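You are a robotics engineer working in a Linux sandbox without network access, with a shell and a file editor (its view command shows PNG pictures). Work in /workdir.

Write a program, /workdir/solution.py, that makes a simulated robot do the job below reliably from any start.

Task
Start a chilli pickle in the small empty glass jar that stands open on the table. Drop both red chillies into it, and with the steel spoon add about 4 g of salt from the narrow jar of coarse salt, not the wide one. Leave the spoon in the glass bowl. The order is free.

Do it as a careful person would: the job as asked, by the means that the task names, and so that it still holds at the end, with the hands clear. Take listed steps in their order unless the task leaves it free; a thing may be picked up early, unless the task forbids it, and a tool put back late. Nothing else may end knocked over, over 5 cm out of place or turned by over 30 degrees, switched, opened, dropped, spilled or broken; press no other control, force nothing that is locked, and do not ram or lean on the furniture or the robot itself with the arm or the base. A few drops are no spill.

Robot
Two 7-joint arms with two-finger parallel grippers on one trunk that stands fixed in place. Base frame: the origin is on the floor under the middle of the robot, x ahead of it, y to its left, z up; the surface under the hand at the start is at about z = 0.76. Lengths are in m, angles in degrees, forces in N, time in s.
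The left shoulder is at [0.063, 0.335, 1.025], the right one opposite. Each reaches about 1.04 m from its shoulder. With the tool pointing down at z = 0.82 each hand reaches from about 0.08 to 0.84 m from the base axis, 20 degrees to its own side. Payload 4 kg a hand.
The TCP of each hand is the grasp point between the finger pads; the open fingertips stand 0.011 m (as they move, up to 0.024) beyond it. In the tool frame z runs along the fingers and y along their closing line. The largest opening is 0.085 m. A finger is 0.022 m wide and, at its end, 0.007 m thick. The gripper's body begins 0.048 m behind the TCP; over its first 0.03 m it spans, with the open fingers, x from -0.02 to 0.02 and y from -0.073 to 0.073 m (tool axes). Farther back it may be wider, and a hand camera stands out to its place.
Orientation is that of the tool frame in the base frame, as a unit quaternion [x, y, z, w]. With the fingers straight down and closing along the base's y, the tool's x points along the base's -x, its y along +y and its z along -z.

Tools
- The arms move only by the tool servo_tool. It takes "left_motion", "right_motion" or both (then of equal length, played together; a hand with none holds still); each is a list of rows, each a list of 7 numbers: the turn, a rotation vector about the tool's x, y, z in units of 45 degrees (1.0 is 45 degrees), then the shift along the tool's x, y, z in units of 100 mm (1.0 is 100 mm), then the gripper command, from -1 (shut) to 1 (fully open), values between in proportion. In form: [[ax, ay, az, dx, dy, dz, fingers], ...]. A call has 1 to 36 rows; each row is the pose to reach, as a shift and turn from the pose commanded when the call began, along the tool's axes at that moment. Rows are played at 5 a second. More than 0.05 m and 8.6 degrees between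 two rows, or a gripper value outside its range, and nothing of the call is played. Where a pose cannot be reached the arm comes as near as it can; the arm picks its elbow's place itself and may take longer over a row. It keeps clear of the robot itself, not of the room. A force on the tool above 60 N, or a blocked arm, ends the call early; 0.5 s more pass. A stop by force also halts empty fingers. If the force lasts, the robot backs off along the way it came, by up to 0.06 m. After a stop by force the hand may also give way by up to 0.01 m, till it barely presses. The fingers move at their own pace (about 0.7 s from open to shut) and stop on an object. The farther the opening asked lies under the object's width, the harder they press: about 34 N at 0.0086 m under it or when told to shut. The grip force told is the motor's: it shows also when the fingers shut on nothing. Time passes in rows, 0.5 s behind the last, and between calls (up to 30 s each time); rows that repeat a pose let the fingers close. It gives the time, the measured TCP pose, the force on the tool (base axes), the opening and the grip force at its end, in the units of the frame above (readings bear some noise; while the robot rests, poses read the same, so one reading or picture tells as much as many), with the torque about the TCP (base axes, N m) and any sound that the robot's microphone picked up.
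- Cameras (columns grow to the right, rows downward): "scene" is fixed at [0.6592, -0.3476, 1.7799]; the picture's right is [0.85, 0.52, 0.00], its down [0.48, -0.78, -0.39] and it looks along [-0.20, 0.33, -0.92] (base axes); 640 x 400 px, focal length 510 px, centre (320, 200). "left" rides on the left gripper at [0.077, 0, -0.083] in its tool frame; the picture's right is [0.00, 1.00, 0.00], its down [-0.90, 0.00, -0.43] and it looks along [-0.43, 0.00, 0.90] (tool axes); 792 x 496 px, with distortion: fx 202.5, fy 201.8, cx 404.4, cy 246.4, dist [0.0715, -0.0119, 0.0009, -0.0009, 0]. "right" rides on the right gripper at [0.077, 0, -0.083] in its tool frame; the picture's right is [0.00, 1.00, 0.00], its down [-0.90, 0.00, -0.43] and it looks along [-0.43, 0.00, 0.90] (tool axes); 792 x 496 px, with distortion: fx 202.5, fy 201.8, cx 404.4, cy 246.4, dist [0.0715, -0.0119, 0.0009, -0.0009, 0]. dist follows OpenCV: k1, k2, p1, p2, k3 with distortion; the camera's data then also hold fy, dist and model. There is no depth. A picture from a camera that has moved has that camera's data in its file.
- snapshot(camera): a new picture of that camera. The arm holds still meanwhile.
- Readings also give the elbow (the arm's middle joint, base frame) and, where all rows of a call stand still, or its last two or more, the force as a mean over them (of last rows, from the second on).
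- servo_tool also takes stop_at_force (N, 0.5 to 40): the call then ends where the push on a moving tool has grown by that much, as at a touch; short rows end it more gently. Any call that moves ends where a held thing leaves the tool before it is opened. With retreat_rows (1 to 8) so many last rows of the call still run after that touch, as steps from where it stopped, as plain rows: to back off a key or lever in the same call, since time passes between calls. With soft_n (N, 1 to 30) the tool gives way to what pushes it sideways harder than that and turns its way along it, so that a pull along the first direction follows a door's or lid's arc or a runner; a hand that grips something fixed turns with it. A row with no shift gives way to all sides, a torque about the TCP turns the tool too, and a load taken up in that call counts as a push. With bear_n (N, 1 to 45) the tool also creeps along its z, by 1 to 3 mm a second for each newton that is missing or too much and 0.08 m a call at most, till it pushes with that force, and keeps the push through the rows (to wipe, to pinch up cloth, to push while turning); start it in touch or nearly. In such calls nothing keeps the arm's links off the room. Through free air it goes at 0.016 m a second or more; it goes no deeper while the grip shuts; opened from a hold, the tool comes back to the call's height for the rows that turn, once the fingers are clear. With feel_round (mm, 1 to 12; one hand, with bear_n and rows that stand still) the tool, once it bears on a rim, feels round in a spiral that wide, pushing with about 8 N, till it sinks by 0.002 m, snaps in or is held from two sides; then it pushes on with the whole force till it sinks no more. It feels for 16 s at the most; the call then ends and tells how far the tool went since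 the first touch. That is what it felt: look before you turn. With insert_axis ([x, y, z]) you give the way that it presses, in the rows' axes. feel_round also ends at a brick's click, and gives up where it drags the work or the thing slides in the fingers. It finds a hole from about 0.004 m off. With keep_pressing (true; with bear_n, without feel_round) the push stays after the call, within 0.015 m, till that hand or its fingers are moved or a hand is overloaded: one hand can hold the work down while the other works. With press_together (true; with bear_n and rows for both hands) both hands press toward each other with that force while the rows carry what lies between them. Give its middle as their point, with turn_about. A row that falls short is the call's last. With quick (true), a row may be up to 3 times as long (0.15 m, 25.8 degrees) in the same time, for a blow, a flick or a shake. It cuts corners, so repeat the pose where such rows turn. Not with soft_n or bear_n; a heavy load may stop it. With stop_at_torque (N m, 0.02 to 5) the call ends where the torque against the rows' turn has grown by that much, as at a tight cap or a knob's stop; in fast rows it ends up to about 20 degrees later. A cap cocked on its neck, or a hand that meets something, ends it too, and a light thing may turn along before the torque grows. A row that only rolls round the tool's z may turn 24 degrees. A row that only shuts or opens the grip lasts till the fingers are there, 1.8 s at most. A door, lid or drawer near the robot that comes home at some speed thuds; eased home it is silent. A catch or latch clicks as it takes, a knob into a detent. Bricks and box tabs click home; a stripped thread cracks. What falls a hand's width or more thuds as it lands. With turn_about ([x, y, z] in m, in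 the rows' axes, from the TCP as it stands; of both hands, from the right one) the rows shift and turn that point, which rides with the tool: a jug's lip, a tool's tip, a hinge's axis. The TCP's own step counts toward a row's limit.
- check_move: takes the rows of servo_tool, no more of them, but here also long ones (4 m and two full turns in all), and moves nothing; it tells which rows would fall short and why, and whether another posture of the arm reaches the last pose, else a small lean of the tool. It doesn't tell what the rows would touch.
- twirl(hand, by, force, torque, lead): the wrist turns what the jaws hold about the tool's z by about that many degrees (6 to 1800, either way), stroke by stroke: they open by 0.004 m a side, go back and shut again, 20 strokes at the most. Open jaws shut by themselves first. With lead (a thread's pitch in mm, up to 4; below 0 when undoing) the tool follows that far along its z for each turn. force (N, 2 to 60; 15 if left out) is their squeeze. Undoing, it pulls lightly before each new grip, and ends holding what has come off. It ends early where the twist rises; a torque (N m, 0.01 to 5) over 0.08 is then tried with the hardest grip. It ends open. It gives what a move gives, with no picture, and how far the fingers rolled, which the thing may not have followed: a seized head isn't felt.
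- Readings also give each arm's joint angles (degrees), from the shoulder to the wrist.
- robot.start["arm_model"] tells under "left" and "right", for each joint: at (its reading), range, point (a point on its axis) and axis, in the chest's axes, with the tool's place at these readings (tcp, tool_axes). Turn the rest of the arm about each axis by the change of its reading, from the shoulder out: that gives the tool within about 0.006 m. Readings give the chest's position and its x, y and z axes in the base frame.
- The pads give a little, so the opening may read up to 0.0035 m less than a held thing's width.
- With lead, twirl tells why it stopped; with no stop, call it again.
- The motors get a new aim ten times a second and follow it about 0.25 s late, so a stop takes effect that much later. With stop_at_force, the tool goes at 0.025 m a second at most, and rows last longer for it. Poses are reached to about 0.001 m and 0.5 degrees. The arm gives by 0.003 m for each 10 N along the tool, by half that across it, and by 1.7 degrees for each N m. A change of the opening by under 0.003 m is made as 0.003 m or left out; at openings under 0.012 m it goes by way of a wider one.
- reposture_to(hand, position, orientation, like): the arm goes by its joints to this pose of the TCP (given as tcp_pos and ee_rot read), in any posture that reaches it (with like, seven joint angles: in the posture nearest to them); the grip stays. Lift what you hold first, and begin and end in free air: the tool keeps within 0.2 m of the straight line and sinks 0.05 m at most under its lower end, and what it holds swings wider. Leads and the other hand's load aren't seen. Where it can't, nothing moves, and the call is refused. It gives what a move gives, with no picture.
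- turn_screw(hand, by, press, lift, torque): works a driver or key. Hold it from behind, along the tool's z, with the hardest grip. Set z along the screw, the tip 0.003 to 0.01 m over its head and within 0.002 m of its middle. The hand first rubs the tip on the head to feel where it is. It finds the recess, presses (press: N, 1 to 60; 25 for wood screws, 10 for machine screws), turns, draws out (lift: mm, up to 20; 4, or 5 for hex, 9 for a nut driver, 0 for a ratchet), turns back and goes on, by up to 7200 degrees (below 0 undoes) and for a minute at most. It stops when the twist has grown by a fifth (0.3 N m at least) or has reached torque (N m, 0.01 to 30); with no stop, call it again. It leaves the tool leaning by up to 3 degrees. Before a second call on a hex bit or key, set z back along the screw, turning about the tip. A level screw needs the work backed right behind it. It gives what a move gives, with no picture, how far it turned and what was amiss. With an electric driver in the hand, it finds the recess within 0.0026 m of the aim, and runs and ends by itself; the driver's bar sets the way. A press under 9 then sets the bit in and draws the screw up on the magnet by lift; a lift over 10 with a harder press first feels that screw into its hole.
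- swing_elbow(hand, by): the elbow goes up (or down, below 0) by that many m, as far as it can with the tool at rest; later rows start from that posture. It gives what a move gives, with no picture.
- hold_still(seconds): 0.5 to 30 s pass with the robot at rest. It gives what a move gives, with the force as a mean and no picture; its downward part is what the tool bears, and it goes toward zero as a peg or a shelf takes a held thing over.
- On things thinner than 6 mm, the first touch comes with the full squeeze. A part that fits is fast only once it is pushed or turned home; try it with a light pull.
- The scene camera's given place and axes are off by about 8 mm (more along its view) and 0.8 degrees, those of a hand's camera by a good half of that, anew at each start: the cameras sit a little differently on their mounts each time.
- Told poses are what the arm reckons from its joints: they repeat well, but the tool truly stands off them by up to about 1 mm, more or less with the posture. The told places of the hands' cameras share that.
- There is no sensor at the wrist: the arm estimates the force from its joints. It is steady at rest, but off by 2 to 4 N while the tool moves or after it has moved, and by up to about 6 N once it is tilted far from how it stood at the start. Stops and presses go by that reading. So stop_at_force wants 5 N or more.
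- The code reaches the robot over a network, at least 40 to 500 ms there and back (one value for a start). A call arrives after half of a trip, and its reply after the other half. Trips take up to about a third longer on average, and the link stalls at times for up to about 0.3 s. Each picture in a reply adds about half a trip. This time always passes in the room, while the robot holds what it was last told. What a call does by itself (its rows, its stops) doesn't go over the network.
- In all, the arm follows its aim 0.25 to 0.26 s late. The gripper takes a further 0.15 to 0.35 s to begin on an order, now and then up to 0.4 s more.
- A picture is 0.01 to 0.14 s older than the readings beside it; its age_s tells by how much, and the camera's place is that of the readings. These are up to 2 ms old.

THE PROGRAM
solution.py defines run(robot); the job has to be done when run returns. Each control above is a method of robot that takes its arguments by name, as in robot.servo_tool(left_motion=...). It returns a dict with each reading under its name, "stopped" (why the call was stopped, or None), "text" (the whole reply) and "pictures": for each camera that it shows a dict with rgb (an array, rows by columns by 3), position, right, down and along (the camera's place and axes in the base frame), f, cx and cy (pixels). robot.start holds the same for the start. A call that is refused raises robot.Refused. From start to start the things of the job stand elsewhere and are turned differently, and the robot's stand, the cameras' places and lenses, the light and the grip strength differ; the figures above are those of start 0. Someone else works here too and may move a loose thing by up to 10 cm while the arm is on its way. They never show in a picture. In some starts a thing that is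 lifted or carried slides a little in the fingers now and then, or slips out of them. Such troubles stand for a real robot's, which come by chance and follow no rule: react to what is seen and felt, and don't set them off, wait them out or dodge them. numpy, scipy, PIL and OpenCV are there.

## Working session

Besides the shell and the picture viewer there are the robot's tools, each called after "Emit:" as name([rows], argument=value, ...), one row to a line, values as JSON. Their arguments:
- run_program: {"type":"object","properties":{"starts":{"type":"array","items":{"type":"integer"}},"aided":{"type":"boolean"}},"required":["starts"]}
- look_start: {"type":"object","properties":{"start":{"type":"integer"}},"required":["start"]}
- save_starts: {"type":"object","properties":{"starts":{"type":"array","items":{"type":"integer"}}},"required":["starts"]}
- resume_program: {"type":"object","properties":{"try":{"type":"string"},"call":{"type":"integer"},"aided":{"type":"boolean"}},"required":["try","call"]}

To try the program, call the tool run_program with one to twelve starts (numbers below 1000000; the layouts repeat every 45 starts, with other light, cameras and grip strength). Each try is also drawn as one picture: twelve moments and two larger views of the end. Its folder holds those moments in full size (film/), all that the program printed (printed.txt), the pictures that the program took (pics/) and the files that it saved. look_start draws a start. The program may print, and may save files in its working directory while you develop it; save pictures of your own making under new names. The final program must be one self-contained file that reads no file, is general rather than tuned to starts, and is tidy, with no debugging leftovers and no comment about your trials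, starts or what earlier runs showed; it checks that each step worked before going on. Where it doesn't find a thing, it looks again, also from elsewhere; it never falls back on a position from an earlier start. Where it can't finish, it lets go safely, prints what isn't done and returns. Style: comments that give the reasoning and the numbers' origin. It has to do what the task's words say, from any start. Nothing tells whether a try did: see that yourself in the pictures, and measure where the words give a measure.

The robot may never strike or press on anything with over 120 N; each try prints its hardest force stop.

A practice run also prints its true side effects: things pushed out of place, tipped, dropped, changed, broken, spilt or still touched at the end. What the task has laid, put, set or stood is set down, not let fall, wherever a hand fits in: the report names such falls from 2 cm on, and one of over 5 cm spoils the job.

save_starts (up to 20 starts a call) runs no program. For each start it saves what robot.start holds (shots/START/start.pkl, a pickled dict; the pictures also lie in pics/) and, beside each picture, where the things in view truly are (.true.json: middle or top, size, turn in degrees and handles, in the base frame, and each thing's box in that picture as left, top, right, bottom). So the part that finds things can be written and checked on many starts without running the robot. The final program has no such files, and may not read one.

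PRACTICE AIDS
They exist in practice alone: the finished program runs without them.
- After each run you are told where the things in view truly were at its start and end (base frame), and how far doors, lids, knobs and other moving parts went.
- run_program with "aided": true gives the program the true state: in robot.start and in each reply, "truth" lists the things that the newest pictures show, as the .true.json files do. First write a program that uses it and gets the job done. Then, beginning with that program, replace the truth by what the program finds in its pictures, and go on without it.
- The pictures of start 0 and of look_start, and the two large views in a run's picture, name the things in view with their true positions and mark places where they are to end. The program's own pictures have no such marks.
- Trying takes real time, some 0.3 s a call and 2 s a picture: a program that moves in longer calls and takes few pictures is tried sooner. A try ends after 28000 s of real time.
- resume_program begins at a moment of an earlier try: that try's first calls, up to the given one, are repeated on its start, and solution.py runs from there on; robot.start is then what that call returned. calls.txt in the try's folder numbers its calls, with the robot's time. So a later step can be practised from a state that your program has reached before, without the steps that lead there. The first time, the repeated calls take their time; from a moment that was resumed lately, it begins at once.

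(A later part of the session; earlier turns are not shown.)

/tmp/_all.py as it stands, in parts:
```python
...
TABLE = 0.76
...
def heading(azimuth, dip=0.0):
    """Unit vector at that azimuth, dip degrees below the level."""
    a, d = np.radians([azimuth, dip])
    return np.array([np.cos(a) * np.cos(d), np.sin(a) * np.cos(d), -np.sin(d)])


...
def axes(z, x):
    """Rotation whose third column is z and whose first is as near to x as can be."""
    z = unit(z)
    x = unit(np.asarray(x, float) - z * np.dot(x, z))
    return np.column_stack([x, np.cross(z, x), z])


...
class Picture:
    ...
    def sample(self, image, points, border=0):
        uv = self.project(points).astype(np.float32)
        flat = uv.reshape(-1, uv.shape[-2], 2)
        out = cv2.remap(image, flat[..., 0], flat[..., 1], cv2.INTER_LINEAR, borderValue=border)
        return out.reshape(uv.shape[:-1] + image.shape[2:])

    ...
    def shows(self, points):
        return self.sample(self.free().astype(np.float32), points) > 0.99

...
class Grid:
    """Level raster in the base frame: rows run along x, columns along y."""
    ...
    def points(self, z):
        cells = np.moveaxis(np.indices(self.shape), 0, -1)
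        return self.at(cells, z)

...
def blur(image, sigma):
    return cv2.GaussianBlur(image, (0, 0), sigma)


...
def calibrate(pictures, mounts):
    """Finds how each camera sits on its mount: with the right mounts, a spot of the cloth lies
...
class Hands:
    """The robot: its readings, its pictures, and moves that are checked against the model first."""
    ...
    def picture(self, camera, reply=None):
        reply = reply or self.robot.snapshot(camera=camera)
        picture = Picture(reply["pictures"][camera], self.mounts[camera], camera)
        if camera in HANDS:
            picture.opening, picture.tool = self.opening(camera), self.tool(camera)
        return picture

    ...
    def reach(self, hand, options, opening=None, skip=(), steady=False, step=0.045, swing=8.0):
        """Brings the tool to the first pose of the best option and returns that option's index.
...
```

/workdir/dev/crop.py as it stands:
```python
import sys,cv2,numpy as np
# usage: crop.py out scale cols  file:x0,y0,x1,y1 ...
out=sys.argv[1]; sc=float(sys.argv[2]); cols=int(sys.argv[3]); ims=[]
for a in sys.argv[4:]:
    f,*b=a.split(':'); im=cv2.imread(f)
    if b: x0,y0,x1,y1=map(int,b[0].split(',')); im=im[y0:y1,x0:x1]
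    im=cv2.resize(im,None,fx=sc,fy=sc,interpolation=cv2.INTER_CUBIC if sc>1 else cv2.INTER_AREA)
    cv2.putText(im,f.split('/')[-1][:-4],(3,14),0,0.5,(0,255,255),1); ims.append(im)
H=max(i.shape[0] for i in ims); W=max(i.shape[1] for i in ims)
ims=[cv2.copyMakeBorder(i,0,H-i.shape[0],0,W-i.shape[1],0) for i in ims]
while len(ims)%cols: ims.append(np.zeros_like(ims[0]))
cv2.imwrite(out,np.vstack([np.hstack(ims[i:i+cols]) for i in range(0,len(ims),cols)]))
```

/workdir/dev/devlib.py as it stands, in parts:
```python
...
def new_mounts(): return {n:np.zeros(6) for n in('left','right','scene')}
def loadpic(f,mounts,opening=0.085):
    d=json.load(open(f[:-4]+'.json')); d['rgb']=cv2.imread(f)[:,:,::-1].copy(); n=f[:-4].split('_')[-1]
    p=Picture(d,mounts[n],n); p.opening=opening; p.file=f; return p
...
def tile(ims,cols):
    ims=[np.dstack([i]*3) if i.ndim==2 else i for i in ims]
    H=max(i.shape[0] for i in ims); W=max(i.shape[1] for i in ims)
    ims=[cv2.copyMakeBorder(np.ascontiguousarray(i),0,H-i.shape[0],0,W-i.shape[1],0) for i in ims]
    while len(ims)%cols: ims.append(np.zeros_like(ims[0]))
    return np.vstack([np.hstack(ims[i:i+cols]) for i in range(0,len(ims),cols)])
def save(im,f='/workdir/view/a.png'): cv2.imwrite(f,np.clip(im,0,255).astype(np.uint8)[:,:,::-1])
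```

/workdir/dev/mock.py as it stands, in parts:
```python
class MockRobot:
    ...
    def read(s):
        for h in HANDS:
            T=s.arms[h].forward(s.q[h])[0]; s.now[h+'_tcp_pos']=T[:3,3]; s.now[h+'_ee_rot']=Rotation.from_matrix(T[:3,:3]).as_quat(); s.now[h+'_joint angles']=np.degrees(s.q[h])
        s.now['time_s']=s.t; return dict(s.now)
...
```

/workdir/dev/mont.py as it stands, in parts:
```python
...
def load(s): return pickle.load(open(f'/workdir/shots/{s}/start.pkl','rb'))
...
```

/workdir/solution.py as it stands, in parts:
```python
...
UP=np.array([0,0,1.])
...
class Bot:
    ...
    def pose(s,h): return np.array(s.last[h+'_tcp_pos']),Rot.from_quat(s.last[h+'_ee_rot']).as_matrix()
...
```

```bash
cd /workdir && mkdir -p exp && cat > dev/build.sh <<'E'
#!/bin/bash
# build.sh [exp file] : solution.py = src/*.py + experiment
cd /workdir; cat src/*.py $1 > solution.py; python3 -m py_compile solution.py && wc -l solution.py
E
chmod +x dev/build.sh
cat > exp/survey.py <<'E'

def run(robot):
    import time
    t0=time.time(); print('wall',t0)
    H=Hands(robot)
    for hand,p,az,dip in (("left",(0.50,0.27,1.04),-8,62),("right",(0.48,-0.24,1.04),12,62),("right",(0.66,-0.2,1.02),15,55),("left",(0.74,0.2,1.02),-14,50)):
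        try:
            H.reach(hand,[(0,[pose(p,axes(heading(az,dip),UP))])])
        except GiveUp as e: print(e)
        H.picture(hand)
        print(hand,H.now['time_s'],H.now[hand+'_joint angles'],round(time.time()-t0,1))
    H.picture('scene')
    print('wall end',time.time())
E
dev/build.sh exp/survey.py
```

```text
572 solution.py
```

Emit:
run_program(starts=[1,3,4,5,6,18], aided=true)

```text
start 1: the program ran to its end; ended at 16 s after 9 calls; force stops 0; side effects: none; picture: runs/009_start1/film.png
truly, at the start (base frame, m): chilli middle [0.246, -0.189, 0.763], turned -167.0 degrees; empty jar middle [0.725, -0.021, 0.819], turned 24.0 degrees; chilli middle [0.318, -0.356, 0.764], turned -32.0 degrees; spoon middle [0.683, 0.16, 0.8], turned 13.0 degrees; salt jar middle [0.791, 0.277, 0.821], turned -130.0 degrees; glass bowl middle [0.638, 0.158, 0.787], turned -90.0 degrees; turmeric slice middle [0.519, -0.097, 0.773], turned -170.0 degrees; turmeric slice middle [0.497, -0.114, 0.767], turned 50.0 degrees; turmeric slice middle [0.526, -0.122, 0.769], turned -20.0 degrees; turmeric slice middle [0.502, -0.08, 0.768], turned 120.0 degrees; turmeric slice middle [0.517, -0.1, 0.768], turned -90.0 degrees; blue saucer middle [0.515, -0.105, 0.769], turned -90.0 degrees; chilli middle [0.509, -0.203, 0.764], turned -90.0 degrees; chilli middle [0.509, -0.273, 0.763], turned -95.0 degrees; ginger slice middle [0.499, 0.019, 0.768], turned -20.0 degrees; ginger slice middle [0.527, 0.009, 0.767], turned 50.0 degrees
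truly, at the end (base frame, m): chilli middle [0.246, -0.189, 0.763], turned -167.0 degrees; empty jar middle [0.725, -0.021, 0.819], turned 24.0 degrees; chilli middle [0.318, -0.356, 0.764], turned -32.0 degrees; spoon middle [0.683, 0.16, 0.8], turned 13.0 degrees; salt jar middle [0.791, 0.277, 0.821], turned -130.0 degrees; glass bowl middle [0.638, 0.158, 0.787], turned -90.0 degrees; red pepper spike middle [0.745, -0.2, 0.77], turned -90.0 degrees; turmeric slice middle [0.526, -0.122, 0.769], turned -20.0 degrees; chilli middle [0.509, -0.203, 0.764], turned -90.0 degrees; garlic bulb middle [0.666, -0.365, 0.771], turned 35.0 degrees; turmeric slice middle [0.519, -0.097, 0.773], turned -170.0 degrees; leafy twig middle [0.634, 0.082, 0.766], turned -90.0 degrees; chopstick middle [0.85, -0.215, 0.77], turned -131.0 degrees; chilli middle [0.509, -0.273, 0.763], turned -95.0 degrees; turmeric slice middle [0.517, -0.1, 0.768], turned -90.0 degrees; blue saucer middle [0.515, -0.105, 0.769], turned -90.0 degrees
wall 1798194757.3259056
left 5.1 [14.2, 1.6, 7.0, 113.2, -0.8, 37.1, 1.4] 7.0
right 10.7 [-0.5, 0.2, -12.5, 114.8, 0.1, 36.9, -0.1] 13.5
right 12.9 [4.7, 22.3, -9.0, 94.4, 3.9, 28.8, 0.1] 17.2
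left 15.5 [10.2, 29.8, 1.3, 85.1, -8.2, 25.6, 10.5] 22.1
wall end 1798194780.5489883

start 3: the program ran to its end; ended at 15 s after 9 calls; force stops 0; side effects: none; picture: runs/009_start3/film.png
truly, at the start (base frame, m): chilli middle [0.395, -0.054, 0.763], turned 85.0 degrees; empty jar middle [0.633, -0.161, 0.819], turned -79.0 degrees; chilli middle [0.263, -0.256, 0.764], turned -55.0 degrees; spoon middle [0.683, 0.16, 0.8], turned 13.0 degrees; salt jar middle [0.83, 0.035, 0.821], turned -155.0 degrees; glass bowl middle [0.638, 0.158, 0.787], turned -90.0 degrees; candle middle [0.49, 0.165, 0.782], turned -90.0 degrees; chilli middle [0.509, -0.203, 0.764], turned -90.0 degrees; chilli middle [0.509, -0.273, 0.763], turned -95.0 degrees; chilli middle [0.508, -0.335, 0.763], turned -89.0 degrees; ginger slice middle [0.504, 0.047, 0.773], turned -170.0 degrees; turmeric slice middle [0.497, -0.114, 0.767], turned 50.0 degrees; ginger slice middle [0.502, 0.048, 0.768], turned -90.0 degrees; turmeric slice middle [0.526, -0.122, 0.769], turned -20.0 degrees; turmeric slice middle [0.519, -0.097, 0.773], turned -170.0 degrees; ginger slice middle [0.499, 0.019, 0.768], turned -20.0 degrees
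truly, at the end (base frame, m): chilli middle [0.395, -0.054, 0.763], turned 85.0 degrees; empty jar middle [0.633, -0.161, 0.819], turned -79.0 degrees; spoon middle [0.683, 0.16, 0.8], turned 13.0 degrees; salt jar middle [0.83, 0.035, 0.821], turned -155.0 degrees; glass bowl middle [0.638, 0.158, 0.787], turned -90.0 degrees; red pepper spike middle [0.745, -0.2, 0.77], turned -90.0 degrees; turmeric slice middle [0.526, -0.122, 0.769], turned -20.0 degrees; chilli middle [0.509, -0.203, 0.764], turned -90.0 degrees; garlic bulb middle [0.666, -0.365, 0.771], turned 35.0 degrees; turmeric slice middle [0.519, -0.097, 0.773], turned -170.0 degrees; leafy twig middle [0.634, 0.082, 0.766], turned -90.0 degrees; chopstick middle [0.85, -0.215, 0.77], turned -131.0 degrees; turmeric slice middle [0.517, -0.1, 0.768], turned -90.0 degrees; chilli middle [0.509, -0.273, 0.763], turned -95.0 degrees; blue saucer middle [0.515, -0.105, 0.769], turned -90.0 degrees; turmeric slice middle [0.497, -0.114, 0.767], turned 50.0 degrees
wall 1798194713.2264123
left 5.0 [6.8, 1.9, -0.4, 112.8, -0.8, 37.6, 1.3] 9.9
right 10.2 [-5.0, 0.5, -17.0, 114.4, 0.2, 37.3, 0.1] 19.7
right 12.1 [1.9, 22.7, -12.6, 94.6, 6.2, 28.4, -1.7] 24.3
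left 14.9 [7.2, 29.9, -3.3, 85.3, -3.2, 24.9, 7.0] 31.9
wall end 1798194746.0846746

start 4: the program ran to its end; ended at 18 s after 9 calls; force stops 0; side effects: none; picture: runs/009_start4/film.png
truly, at the start (base frame, m): chilli middle [0.252, -0.004, 0.763], turned 149.0 degrees; empty jar middle [0.664, 0.085, 0.819], turned 146.0 degrees; chilli middle [0.261, -0.267, 0.764], turned -72.0 degrees; spoon middle [0.683, 0.26, 0.8], turned 13.0 degrees; salt jar middle [0.982, 0.264, 0.821], turned -75.0 degrees; glass bowl middle [0.638, 0.258, 0.787], turned -90.0 degrees; candle middle [0.49, 0.265, 0.782], turned -90.0 degrees; chilli middle [0.509, -0.103, 0.764], turned -90.0 degrees; turmeric slice middle [0.497, -0.014, 0.767], turned 50.0 degrees; ginger slice middle [0.504, 0.147, 0.773], turned -170.0 degrees; turmeric slice middle [0.519, 0.003, 0.773], turned -170.0 degrees; ginger slice middle [0.502, 0.148, 0.768], turned -90.0 degrees; turmeric slice middle [0.526, -0.022, 0.769], turned -20.0 degrees; chilli middle [0.509, -0.173, 0.763], turned -95.0 degrees; turmeric slice middle [0.502, 0.02, 0.768], turned 120.0 degrees; blue saucer middle [0.515, -0.005, 0.769], turned -90.0 degrees
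truly, at the end (base frame, m): chilli middle [0.252, -0.004, 0.763], turned 149.0 degrees; empty jar middle [0.664, 0.085, 0.819], turned 146.0 degrees; chilli middle [0.261, -0.267, 0.764], turned -72.0 degrees; spoon middle [0.683, 0.26, 0.8], turned 13.0 degrees; salt jar middle [0.982, 0.264, 0.821], turned -75.0 degrees; glass bowl middle [0.638, 0.258, 0.787], turned -90.0 degrees; garlic bulb middle [0.666, -0.265, 0.771], turned 35.0 degrees; garlic bulb middle [0.692, -0.292, 0.772], turned -156.0 degrees; garlic bulb middle [0.656, -0.299, 0.772], turned -127.0 degrees; garlic bulb middle [0.73, -0.285, 0.771], turned 7.0 degrees; red lid middle [0.787, -0.287, 0.784], turned -82.0 degrees; garlic bulb middle [0.707, -0.315, 0.771], turned -6.0 degrees; red pepper spike middle [0.745, -0.1, 0.77], turned -90.0 degrees; leafy twig middle [0.634, 0.182, 0.766], turned -90.0 degrees; garlic bulb middle [0.67, -0.336, 0.773], turned -95.0 degrees; garlic bulb middle [0.747, -0.323, 0.772], turned -108.0 degrees
wall 1798194712.917151
left 5.2 [1.5, 2.0, -6.0, 112.8, -0.6, 37.2, 1.3] 8.4
right 11.0 [17.0, -0.2, 5.2, 115.0, -0.5, 37.4, 0.7] 17.3
right 13.6 [14.0, 21.8, 4.3, 95.1, -8.6, 28.5, 10.5] 21.8
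left 16.6 [5.7, 30.1, -6.1, 84.8, 1.0, 25.5, 3.5] 27.4
wall end 1798194741.8263743

start 5: the program ran to its end; ended at 17 s after 9 calls; force stops 0; side effects: none; picture: runs/009_start5/film.png
truly, at the start (base frame, m): chilli middle [0.331, -0.124, 0.763], turned -177.0 degrees; empty jar middle [0.87, -0.073, 0.819], turned 153.0 degrees; chilli middle [0.391, -0.39, 0.764], turned -154.0 degrees; spoon middle [0.733, 0.11, 0.8], turned 13.0 degrees; salt jar middle [0.818, 0.228, 0.821], turned 152.0 degrees; glass bowl middle [0.688, 0.108, 0.787], turned -90.0 degrees; candle middle [0.54, 0.115, 0.782], turned -90.0 degrees; ginger slice middle [0.554, -0.002, 0.773], turned -170.0 degrees; ginger slice middle [0.552, -0.002, 0.768], turned -90.0 degrees; lemon wedge middle [0.571, 0.332, 0.77], turned -85.0 degrees; ginger slice middle [0.549, -0.031, 0.768], turned -20.0 degrees; white saucer middle [0.565, -0.02, 0.769], turned -90.0 degrees; ginger slice middle [0.583, -0.01, 0.768], turned 120.0 degrees; lemon wedge middle [0.602, 0.331, 0.771], turned -88.0 degrees; ginger slice middle [0.577, -0.041, 0.767], turned 50.0 degrees; lemon wedge middle [0.572, 0.377, 0.77], turned -98.0 degrees
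truly, at the end (base frame, m): chilli middle [0.331, -0.124, 0.763], turned -177.0 degrees; empty jar middle [0.87, -0.073, 0.819], turned 153.0 degrees; chilli middle [0.391, -0.39, 0.764], turned -154.0 degrees; spoon middle [0.733, 0.11, 0.8], turned 13.0 degrees; salt jar middle [0.818, 0.228, 0.821], turned 152.0 degrees; glass bowl middle [0.688, 0.108, 0.787], turned -90.0 degrees; turmeric slice middle [0.576, -0.172, 0.769], turned -20.0 degrees; turmeric slice middle [0.569, -0.147, 0.773], turned -170.0 degrees; turmeric slice middle [0.567, -0.15, 0.768], turned -90.0 degrees; blue saucer middle [0.565, -0.155, 0.769], turned -90.0 degrees; turmeric slice middle [0.547, -0.164, 0.767], turned 50.0 degrees; chilli middle [0.559, -0.253, 0.764], turned -90.0 degrees; turmeric slice middle [0.552, -0.13, 0.768], turned 120.0 degrees; red pepper spike middle [0.795, -0.249, 0.77], turned -90.0 degrees; lemon wedge middle [0.632, 0.332, 0.77], turned -100.0 degrees; chilli middle [0.559, -0.323, 0.763], turned -95.0 degrees
wall 1798194713.9967396
left 5.1 [0.1, 2.2, -7.5, 112.8, 0.0, 37.1, 0.3] 8.2
right 10.7 [15.0, -0.1, 3.1, 114.8, -0.1, 37.5, 0.2] 17.1
right 13.0 [11.9, 21.8, 1.3, 95.1, -5.8, 28.4, 8.3] 21.5
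left 15.8 [5.0, 30.1, -7.0, 85.1, 2.2, 25.0, 2.5] 28.4
wall end 1798194744.1385095

start 6: the program ran to its end; ended at 16 s after 9 calls; force stops 0; side effects: none; picture: runs/009_start6/film.png
truly, at the start (base frame, m): chilli middle [0.272, -0.059, 0.763], turned 114.0 degrees; empty jar middle [0.783, -0.034, 0.819], turned 82.0 degrees; chilli middle [0.304, -0.275, 0.764], turned 122.0 degrees; spoon middle [0.683, 0.11, 0.8], turned 13.0 degrees; salt jar middle [0.954, 0.12, 0.821], turned -77.0 degrees; glass bowl middle [0.638, 0.108, 0.787], turned -90.0 degrees; candle middle [0.49, 0.115, 0.782], turned -90.0 degrees; lemon wedge middle [0.521, 0.331, 0.77], turned -85.0 degrees; ginger slice middle [0.504, -0.003, 0.773], turned -170.0 degrees; lemon wedge middle [0.552, 0.331, 0.771], turned -88.0 degrees; ginger slice middle [0.502, -0.002, 0.768], turned -90.0 degrees; lemon wedge middle [0.582, 0.331, 0.77], turned -100.0 degrees; lemon wedge middle [0.522, 0.377, 0.77], turned -98.0 degrees; ginger slice middle [0.533, -0.01, 0.768], turned 120.0 degrees; steel plate middle [0.54, 0.355, 0.77], turned -90.0 degrees; white saucer middle [0.515, -0.02, 0.769], turned -90.0 degrees
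truly, at the end (base frame, m): chilli middle [0.272, -0.059, 0.763], turned 114.0 degrees; empty jar middle [0.783, -0.034, 0.819], turned 82.0 degrees; chilli middle [0.304, -0.275, 0.764], turned 122.0 degrees; spoon middle [0.683, 0.11, 0.8], turned 13.0 degrees; salt jar middle [0.954, 0.12, 0.821], turned -77.0 degrees; glass bowl middle [0.638, 0.108, 0.787], turned -90.0 degrees; red pepper spike middle [0.744, -0.25, 0.77], turned -90.0 degrees; turmeric slice middle [0.526, -0.172, 0.769], turned -20.0 degrees; turmeric slice middle [0.519, -0.147, 0.773], turned -170.0 degrees; turmeric slice middle [0.517, -0.15, 0.768], turned -90.0 degrees; blue saucer middle [0.515, -0.155, 0.769], turned -90.0 degrees; steel bowl middle [0.83, 0.395, 0.815], turned -90.0 degrees; turmeric slice middle [0.497, -0.164, 0.767], turned 50.0 degrees; chilli middle [0.509, -0.253, 0.764], turned -90.0 degrees; turmeric slice middle [0.502, -0.13, 0.768], turned 120.0 degrees; chopstick middle [0.85, -0.265, 0.77], turned -131.0 degrees
wall 1798194752.341287
left 5.1 [-3.3, 2.2, -10.8, 112.9, -0.2, 36.8, 0.9] 7.1
right 10.3 [15.6, -0.3, 3.8, 115.3, -0.3, 36.8, 0.4] 13.6
right 13.0 [12.1, 21.8, 1.6, 94.8, -6.4, 28.7, 8.7] 17.6
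left 15.4 [5.3, 30.2, -6.5, 85.0, 1.4, 25.1, 3.0] 22.2
wall end 1798194775.3594298

start 18: the program ran to its end; ended at 16 s after 9 calls; force stops 0; side effects: none; picture: runs/009_start18/film.png
truly, at the start (base frame, m): chilli middle [0.618, -0.205, 0.763], turned -62.0 degrees; empty jar middle [0.996, 0.13, 0.819], turned -10.0 degrees; chilli middle [0.835, -0.459, 0.764], turned 97.0 degrees; spoon middle [0.794, 0.172, 0.8], turned 58.0 degrees; salt jar middle [1.008, 0.481, 0.821], turned 98.0 degrees; glass bowl middle [0.764, 0.139, 0.787], turned -45.0 degrees; lemon wedge middle [0.491, 0.247, 0.77], turned -53.0 degrees; lemon wedge middle [0.523, 0.214, 0.77], turned -40.0 degrees; lemon wedge middle [0.511, 0.271, 0.771], turned -46.0 degrees; lemon wedge middle [0.545, 0.236, 0.771], turned -43.0 degrees; steel plate middle [0.52, 0.244, 0.77], turned -45.0 degrees; lemon wedge middle [0.531, 0.291, 0.77], turned -38.0 degrees; lemon wedge middle [0.566, 0.257, 0.77], turned -55.0 degrees
truly, at the end (base frame, m): chilli middle [0.618, -0.205, 0.763], turned -62.0 degrees; empty jar middle [0.996, 0.13, 0.819], turned -10.0 degrees; chilli middle [0.835, -0.459, 0.764], turned 97.0 degrees; spoon middle [0.794, 0.172, 0.8], turned 58.0 degrees; salt jar middle [1.008, 0.481, 0.821], turned 98.0 degrees; glass bowl middle [0.764, 0.139, 0.787], turned -45.0 degrees; leafy twig middle [0.814, 0.082, 0.766], turned -45.0 degrees; candle middle [0.654, 0.039, 0.782], turned -45.0 degrees; lemon wedge middle [0.566, 0.257, 0.77], turned -55.0 degrees; ginger slice middle [0.764, -0.058, 0.768], turned 25.0 degrees; ginger slice middle [0.747, -0.034, 0.773], turned -125.0 degrees; ginger slice middle [0.745, -0.035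, 0.768], turned -45.0 degrees; lemon wedge middle [0.545, 0.236, 0.771], turned -43.0 degrees; turmeric slice middle [0.835, -0.125, 0.768], turned 165.0 degrees; white saucer middle [0.767, -0.039, 0.769], turned -45.0 degrees; turmeric slice middle [0.856, -0.153, 0.767], turned 95.0 degrees
wall 1798194713.8380408
left 5.5 [-14.8, 2.7, -23.1, 112.2, 1.9, 37.4, -1.2] 9.0
right 10.7 [14.5, -0.1, 2.8, 114.8, -0.4, 37.6, 0.5] 16.6
right 12.6 [11.7, 21.9, 1.1, 94.7, -5.2, 28.9, 7.6] 20.9
left 15.6 [-1.4, 31.0, -17.3, 85.1, 15.0, 25.3, -7.7] 27.0
wall end 1798194741.994998
```

```bash
cd /workdir; ls runs; grep wall runs/0*/printed.txt
```

```text
003_start0
004_start0
005_start2
006_start2
007_start2
008_start2
009_start1
009_start18
009_start3
009_start4
009_start5
009_start6
runs/009_start1/printed.txt:wall 1798194757.3259056
runs/009_start1/printed.txt:wall end 1798194780.5489883
runs/009_start18/printed.txt:wall 1798194713.8380408
runs/009_start18/printed.txt:wall end 1798194741.994998
runs/009_start3/printed.txt:wall 1798194713.2264123
runs/009_start3/printed.txt:wall end 1798194746.0846746
runs/009_start4/printed.txt:wall 1798194712.917151
runs/009_start4/printed.txt:wall end 1798194741.8263743
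runs/009_start5/printed.txt:wall 1798194713.9967396
runs/009_start5/printed.txt:wall end 1798194744.1385095
runs/009_start6/printed.txt:wall 1798194752.341287
runs/009_start6/printed.txt:wall end 1798194775.3594298
```

```bash
cd /workdir; ls runs/009_start1 runs/009_start1/pics; python3 dev/crop.py view/a.png 1 2 runs/009_start1/pics/00{2,4,6,8}*.png
```

```text
runs/009_start1:
calls.txt
film
film.png
pics
printed.txt
solution.py

runs/009_start1/pics:
000_left.json
000_left.png
000_right.json
000_right.png
000_scene.json
000_scene.png
003_left.json
003_left.png
006_right.json
006_right.png
008_right.json
008_right.png
010_left.json
010_left.png
012_scene.json
012_scene.png[ WARN:0@0.011] global loadsave.cpp:275 findDecoder imread_('runs/009_start1/pics/002*.png'): can't open/read file: check file path/integrity
Traceback (most recent call last):
  File "/workdir/dev/crop.py", line 7, in <module>
    im=cv2.resize(im,None,fx=sc,fy=sc,interpolation=cv2.INTER_CUBIC if sc>1 else cv2.INTER_AREA)
cv2.error: OpenCV(4.12.0) /io/opencv/modules/imgproc/src/resize.cpp:4208: error: (-215:Assertion failed) !ssize.empty() in function 'resize'
```

View /workdir/view/a.png

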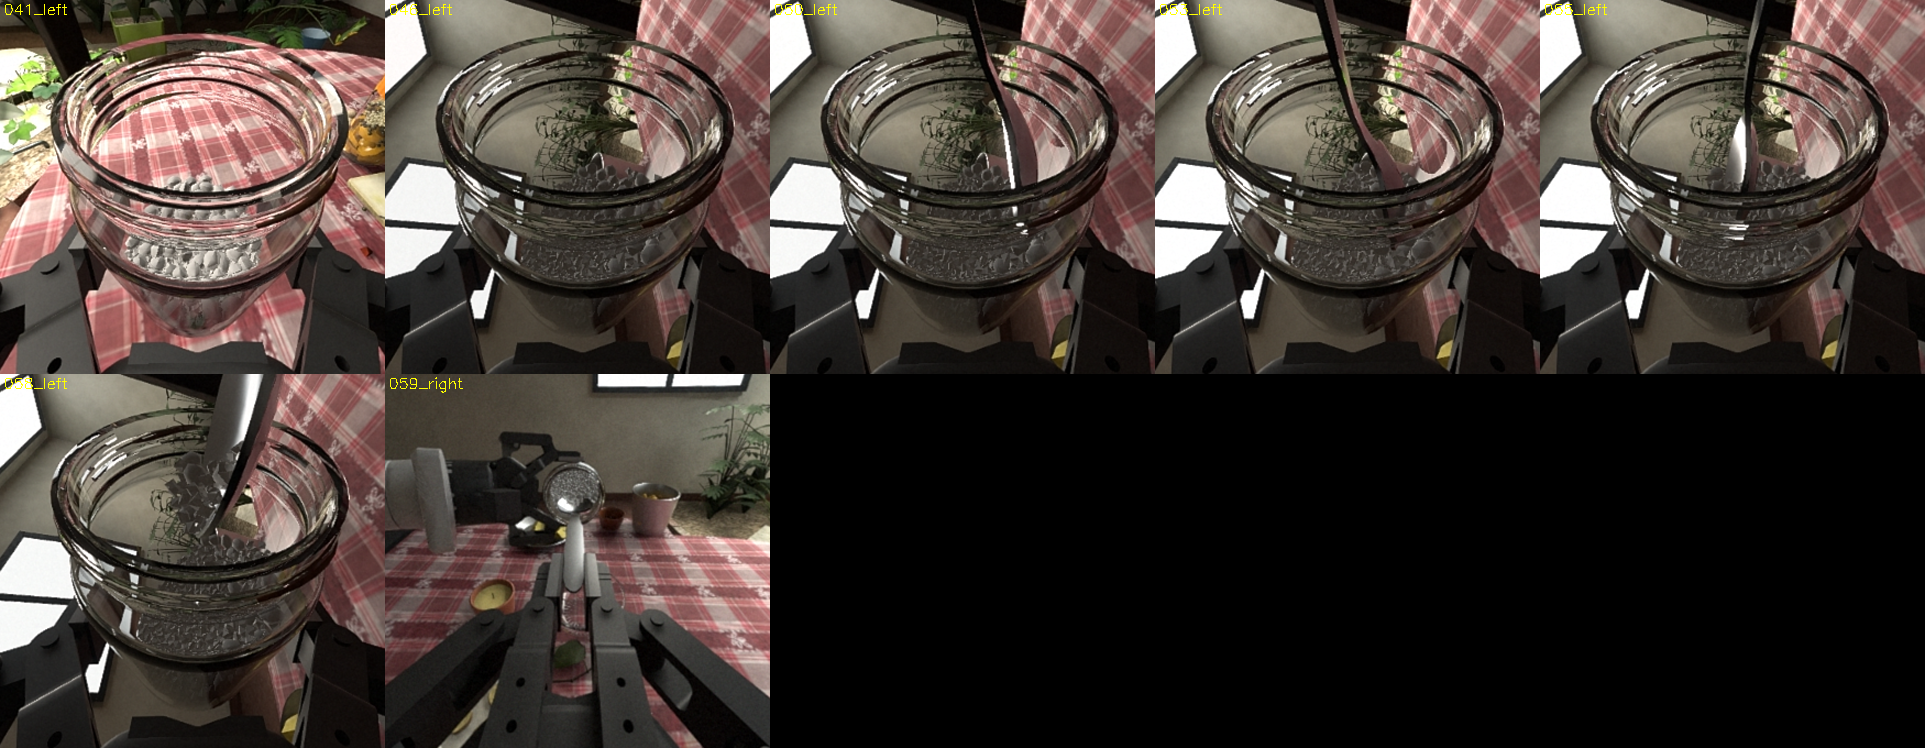

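```bash
cd /workdir && python3 dev/crop.py view/a.png 1 2 runs/009_start1/pics/{003_left,006_right,010_left,008_right,012_scene,000_right}.png
```

```text
(no output)
```

View /workdir/view/a.png

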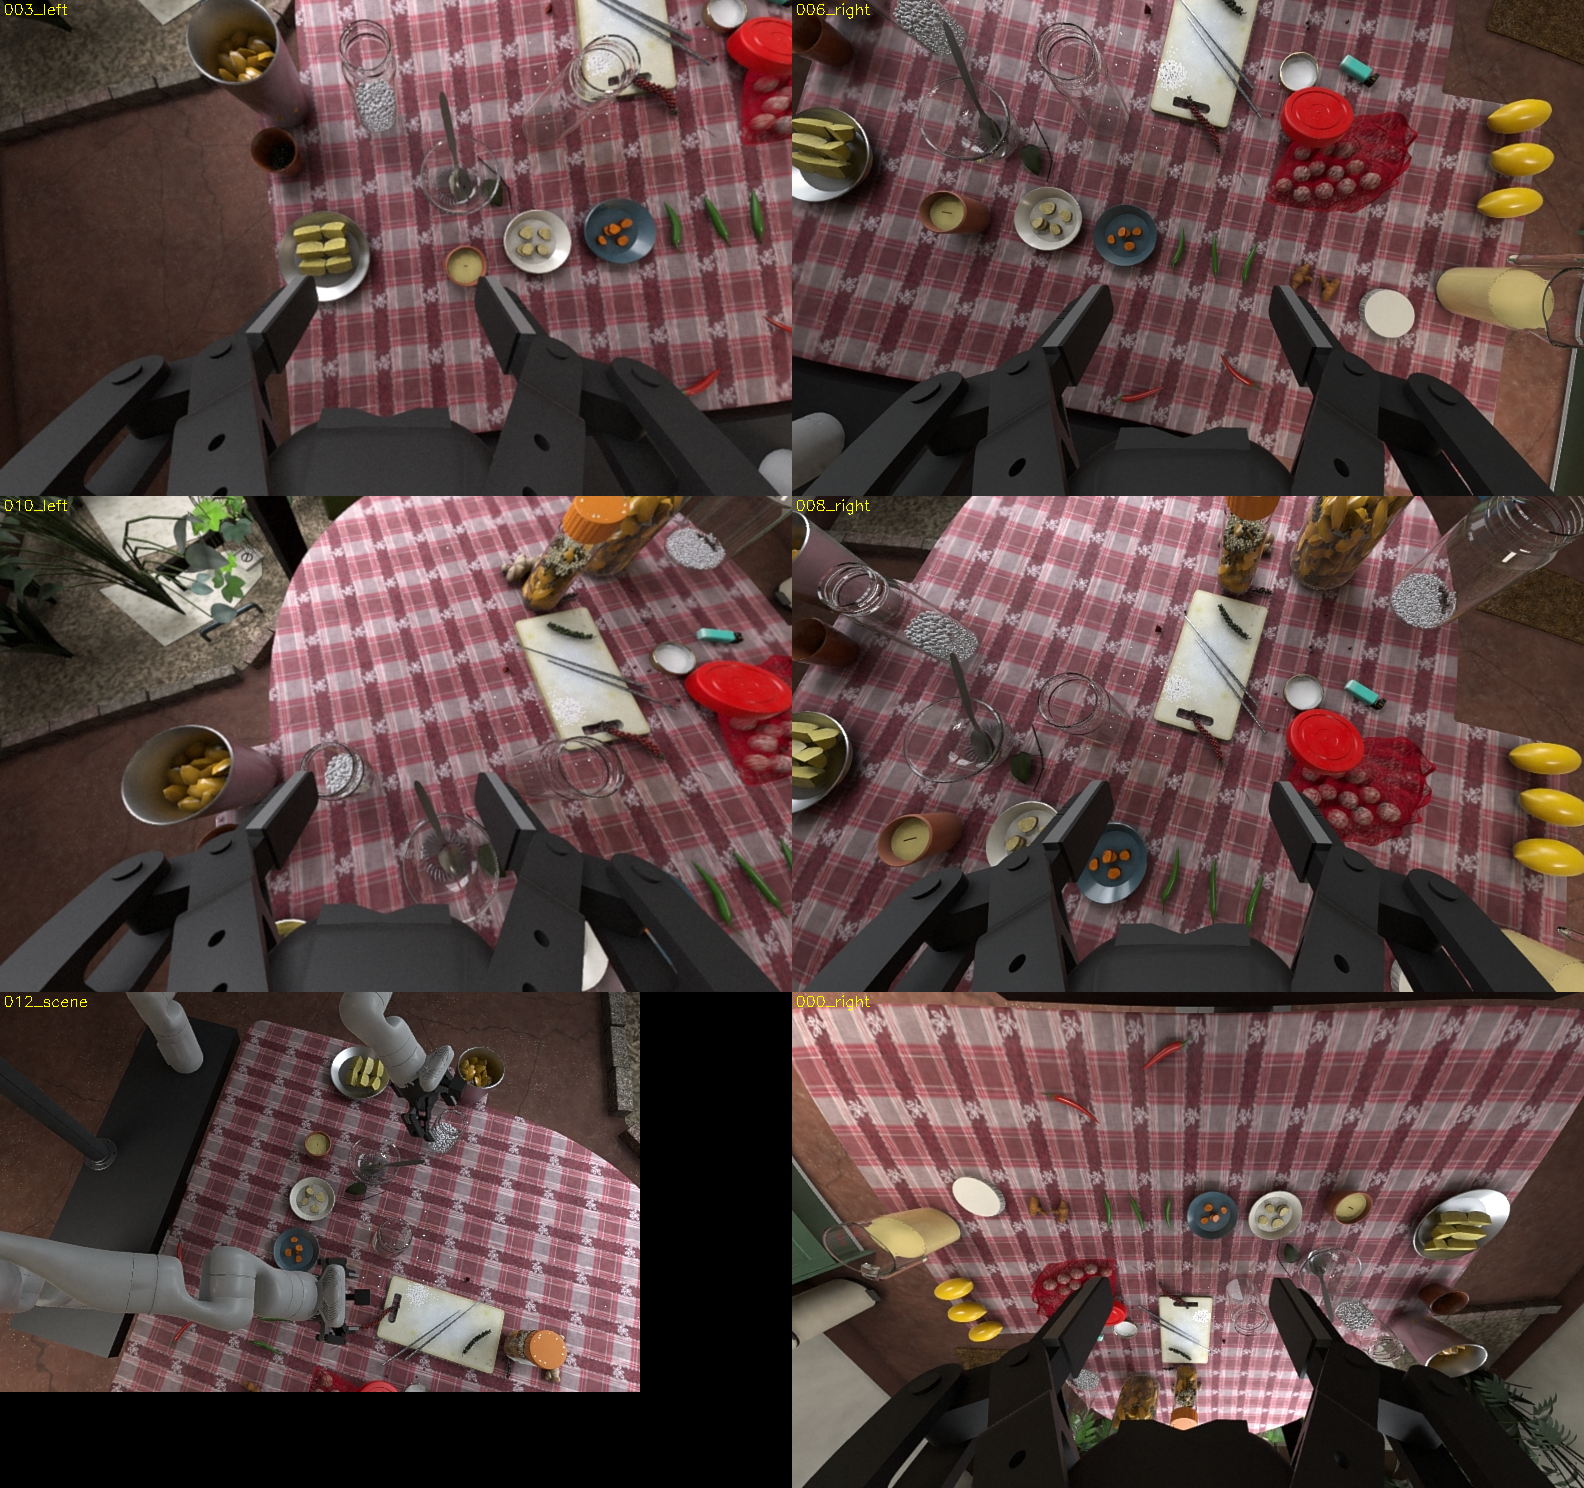

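```bash
cd /workdir && cat > /tmp/t.py <<'E'
exec(open('/workdir/dev/devlib.py').read())
ims=[]
for f in ['runs/009_start1/pics/008_right.png','runs/009_start5/pics/008_right.png']:
    p=loadpic(f,new_mounts())
    g=Grid((0.25,-0.4),(1.0,0.4),0.004); P=g.points(TABLE); c=p.sample(p.rgb.astype(np.float32),P)[p.shows(P)]
    L=np.log(p.rgb.astype(np.float32)+8)
    Ls=L-blur(L,12)
    c=p.sample(Ls,P)[p.shows(P)]
    # robust pca
    w=np.ones(len(c),bool)
    for _ in range(5):
        m=c[w].mean(0); u,s,vt=np.linalg.svd(c[w]-m,full_matrices=False); r=(c-m)@vt[1:].T; w=(np.abs(r)<2.5*np.median(np.abs(r),0)*1.5).all(1)
    print(vt.round(2),s/np.sqrt(w.sum()))
    d=vt[0]; k=np.ones(3)-d*d.sum(); k/=k.sum(); print(k)
    S=Ls@k
    ims+= [p.rgb,128+S*150]
save(tile(ims,2))
E
python3 /tmp/t.py
```

```text
[[-0.43 -0.66 -0.62]
 [ 0.89 -0.4  -0.19]
 [-0.12 -0.64  0.76]] [0.35866626 0.05039385 0.01245446]
[ 3.02644294 -1.41736804 -0.6090749 ]
[[ 0.45  0.65  0.61]
 [ 0.89 -0.41 -0.21]
 [-0.12 -0.63  0.76]] [0.37364757 0.04980928 0.01402497]
[ 3.31251172 -1.63539599 -0.67711573]
```

View /workdir/view/a.png

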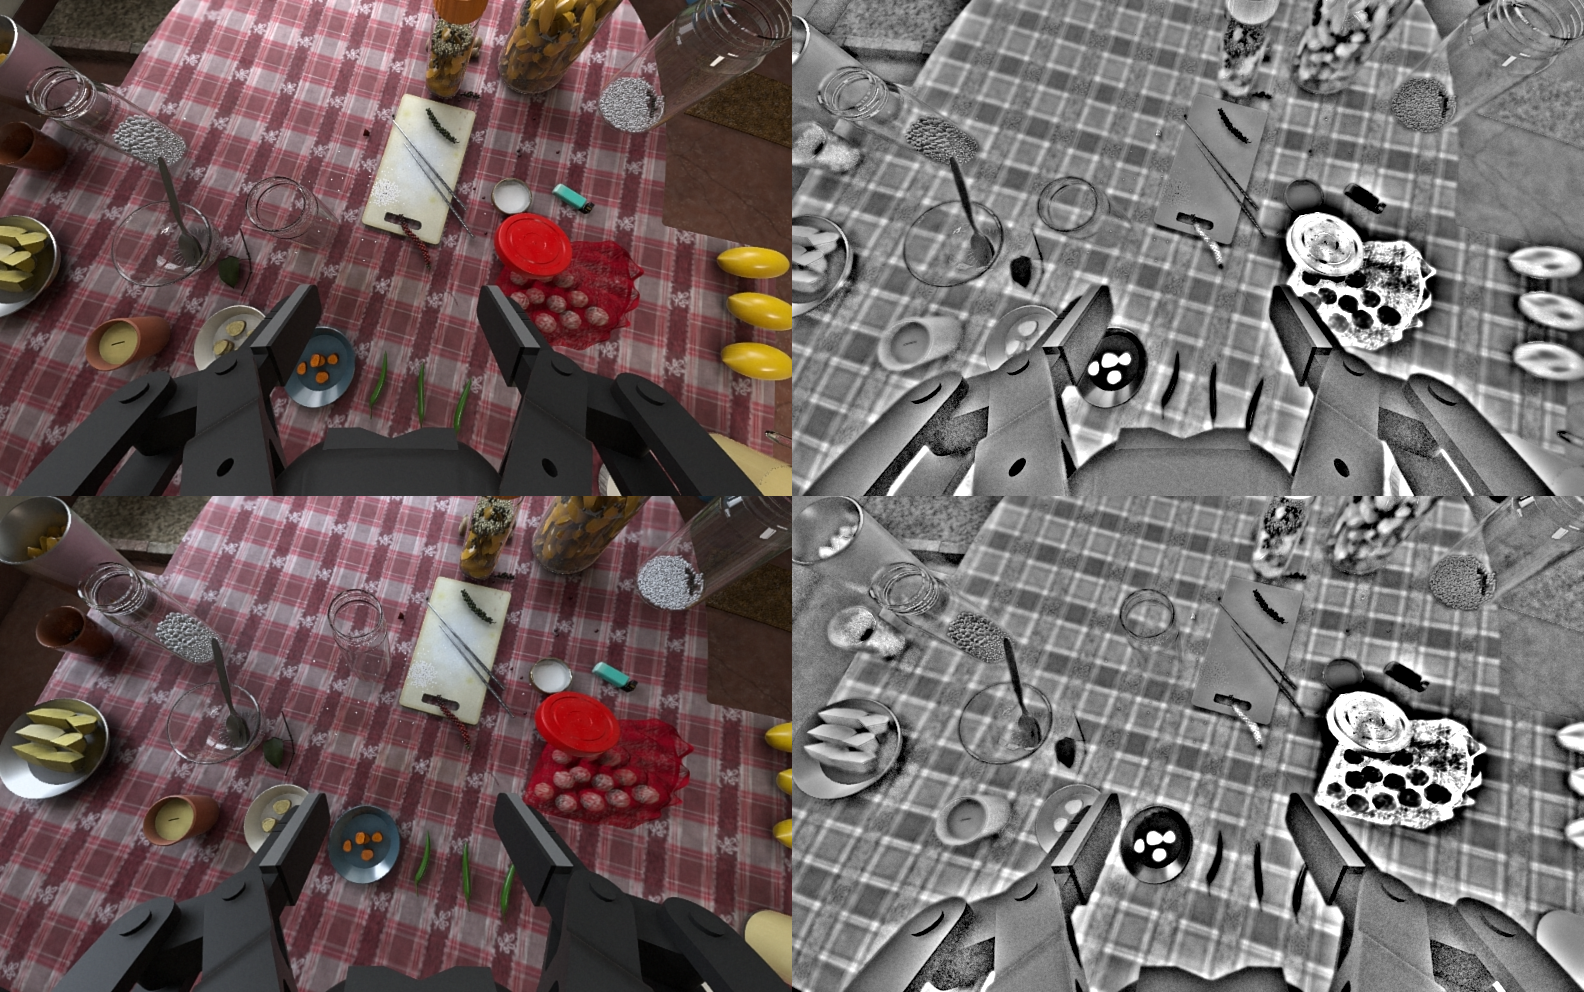

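```bash
cd /workdir && cat >> dev/devlib.py <<'E'
def truth(s):
    th={}
    for c in ['scene','left','right']:
        for t in json.load(open(f'/workdir/shots/{s}/pics/000_{c}.true.json'))['things']:
            th.setdefault((t['name'],tuple(t['centre'])),t)
    return list(th.values())
def tfind(s,name): return [t for t in truth(s) if t['name']==name]
def survey(s,run='009'):
    f=f'/workdir/dev/cache_{run}_{s}.pkl'; m=new_mounts()
    pics=[loadpic(x,m) for x in sorted(glob.glob(f'/workdir/runs/{run}_start{s}/pics/*.png'))[:7]]
    if os.path.exists(f):
        for k,v in pickle.load(open(f,'rb')).items(): m[k][:]=v
    else:
        t=time.time(); n=calibrate(pics,m); print('cal',s,n,round(time.time()-t,1)); pickle.dump(m,open(f,'wb'))
    return pics
E
cat > /tmp/t.py <<'E'
exec(open('/workdir/dev/devlib.py').read())
ims=[]
for name,rr,zz in(('empty jar',(0.022,0.048),(0.84,0.895)),('salt jar',(0.02,0.046),(0.84,0.895)),('glass bowl',(0.05,0.076),(0.785,0.84))):
    R=np.arange(*rr,0.0002); Z=np.arange(*zz,0.0004)[::-1]; acc=np.zeros((len(Z),len(R))); n=0
    for s in (1,3,4,5,6,18):
        t=tfind(s,name)[0]; c=np.array(t['centre'])
        if s==1: print(t)
        for p in survey(s)[3:]:
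            L=np.log(p.rgb.astype(np.float32)+8)@np.float32([3.0,-1.4,-0.6]); S=np.clip(L-blur(L,3),-.4,.4)
            a=np.arange(72)*np.pi/36
            P=np.stack(np.broadcast_arrays(c[0]+R[None,:,None]*np.cos(a),c[1]+R[None,:,None]*np.sin(a),Z[:,None,None]),-1)
            if p.shows(P[len(Z)//2,-1]).mean()<0.95: continue
            acc+=p.sample(S,P).mean(-1); n+=1
    acc/=n; i,j=np.unravel_index(acc.argmin(),acc.shape); print(name,n,R[j],Z[i],acc.min())
    ims.append(cv2.resize(128+acc*700,None,fx=4,fy=4))
save(tile(ims,3))
E
python3 /tmp/t.py
```

```text
{'name': 'empty jar', 'centre': [0.725, -0.021, 0.819], 'size': [0.08, 0.08, 0.118], 'yaw': 24.0, 'tilt': 0, 'foot_top_z': [0.76, 0.878], 'box': [373, 225, 413, 267]}
cal 1 1328 5.8
cal 3 1327 4.7
cal 4 783 4.7
cal 5 956 4.6
cal 6 1337 4.7
cal 18 1320 4.7
empty jar 15 0.034399999999999924 0.8779999999999958 -0.17679280191659927
{'name': 'salt jar', 'centre': [0.791, 0.277, 0.821], 'size': [0.076, 0.076, 0.123], 'yaw': -130.0, 'tilt': 0, 'foot_top_z': [0.76, 0.883], 'box': [426, 117, 467, 162]}
salt jar 11 0.030599999999999936 0.8839999999999951 -0.140885801139203
{'name': 'glass bowl', 'centre': [0.638, 0.158, 0.787], 'size': [0.129, 0.127, 0.053], 'yaw': -90.0, 'tilt': 0, 'foot_top_z': [0.76, 0.813], 'box': [348, 144, 401, 193]}
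glass bowl 17 0.06379999999999991 0.8113999999999971 -0.1743911219870343
```

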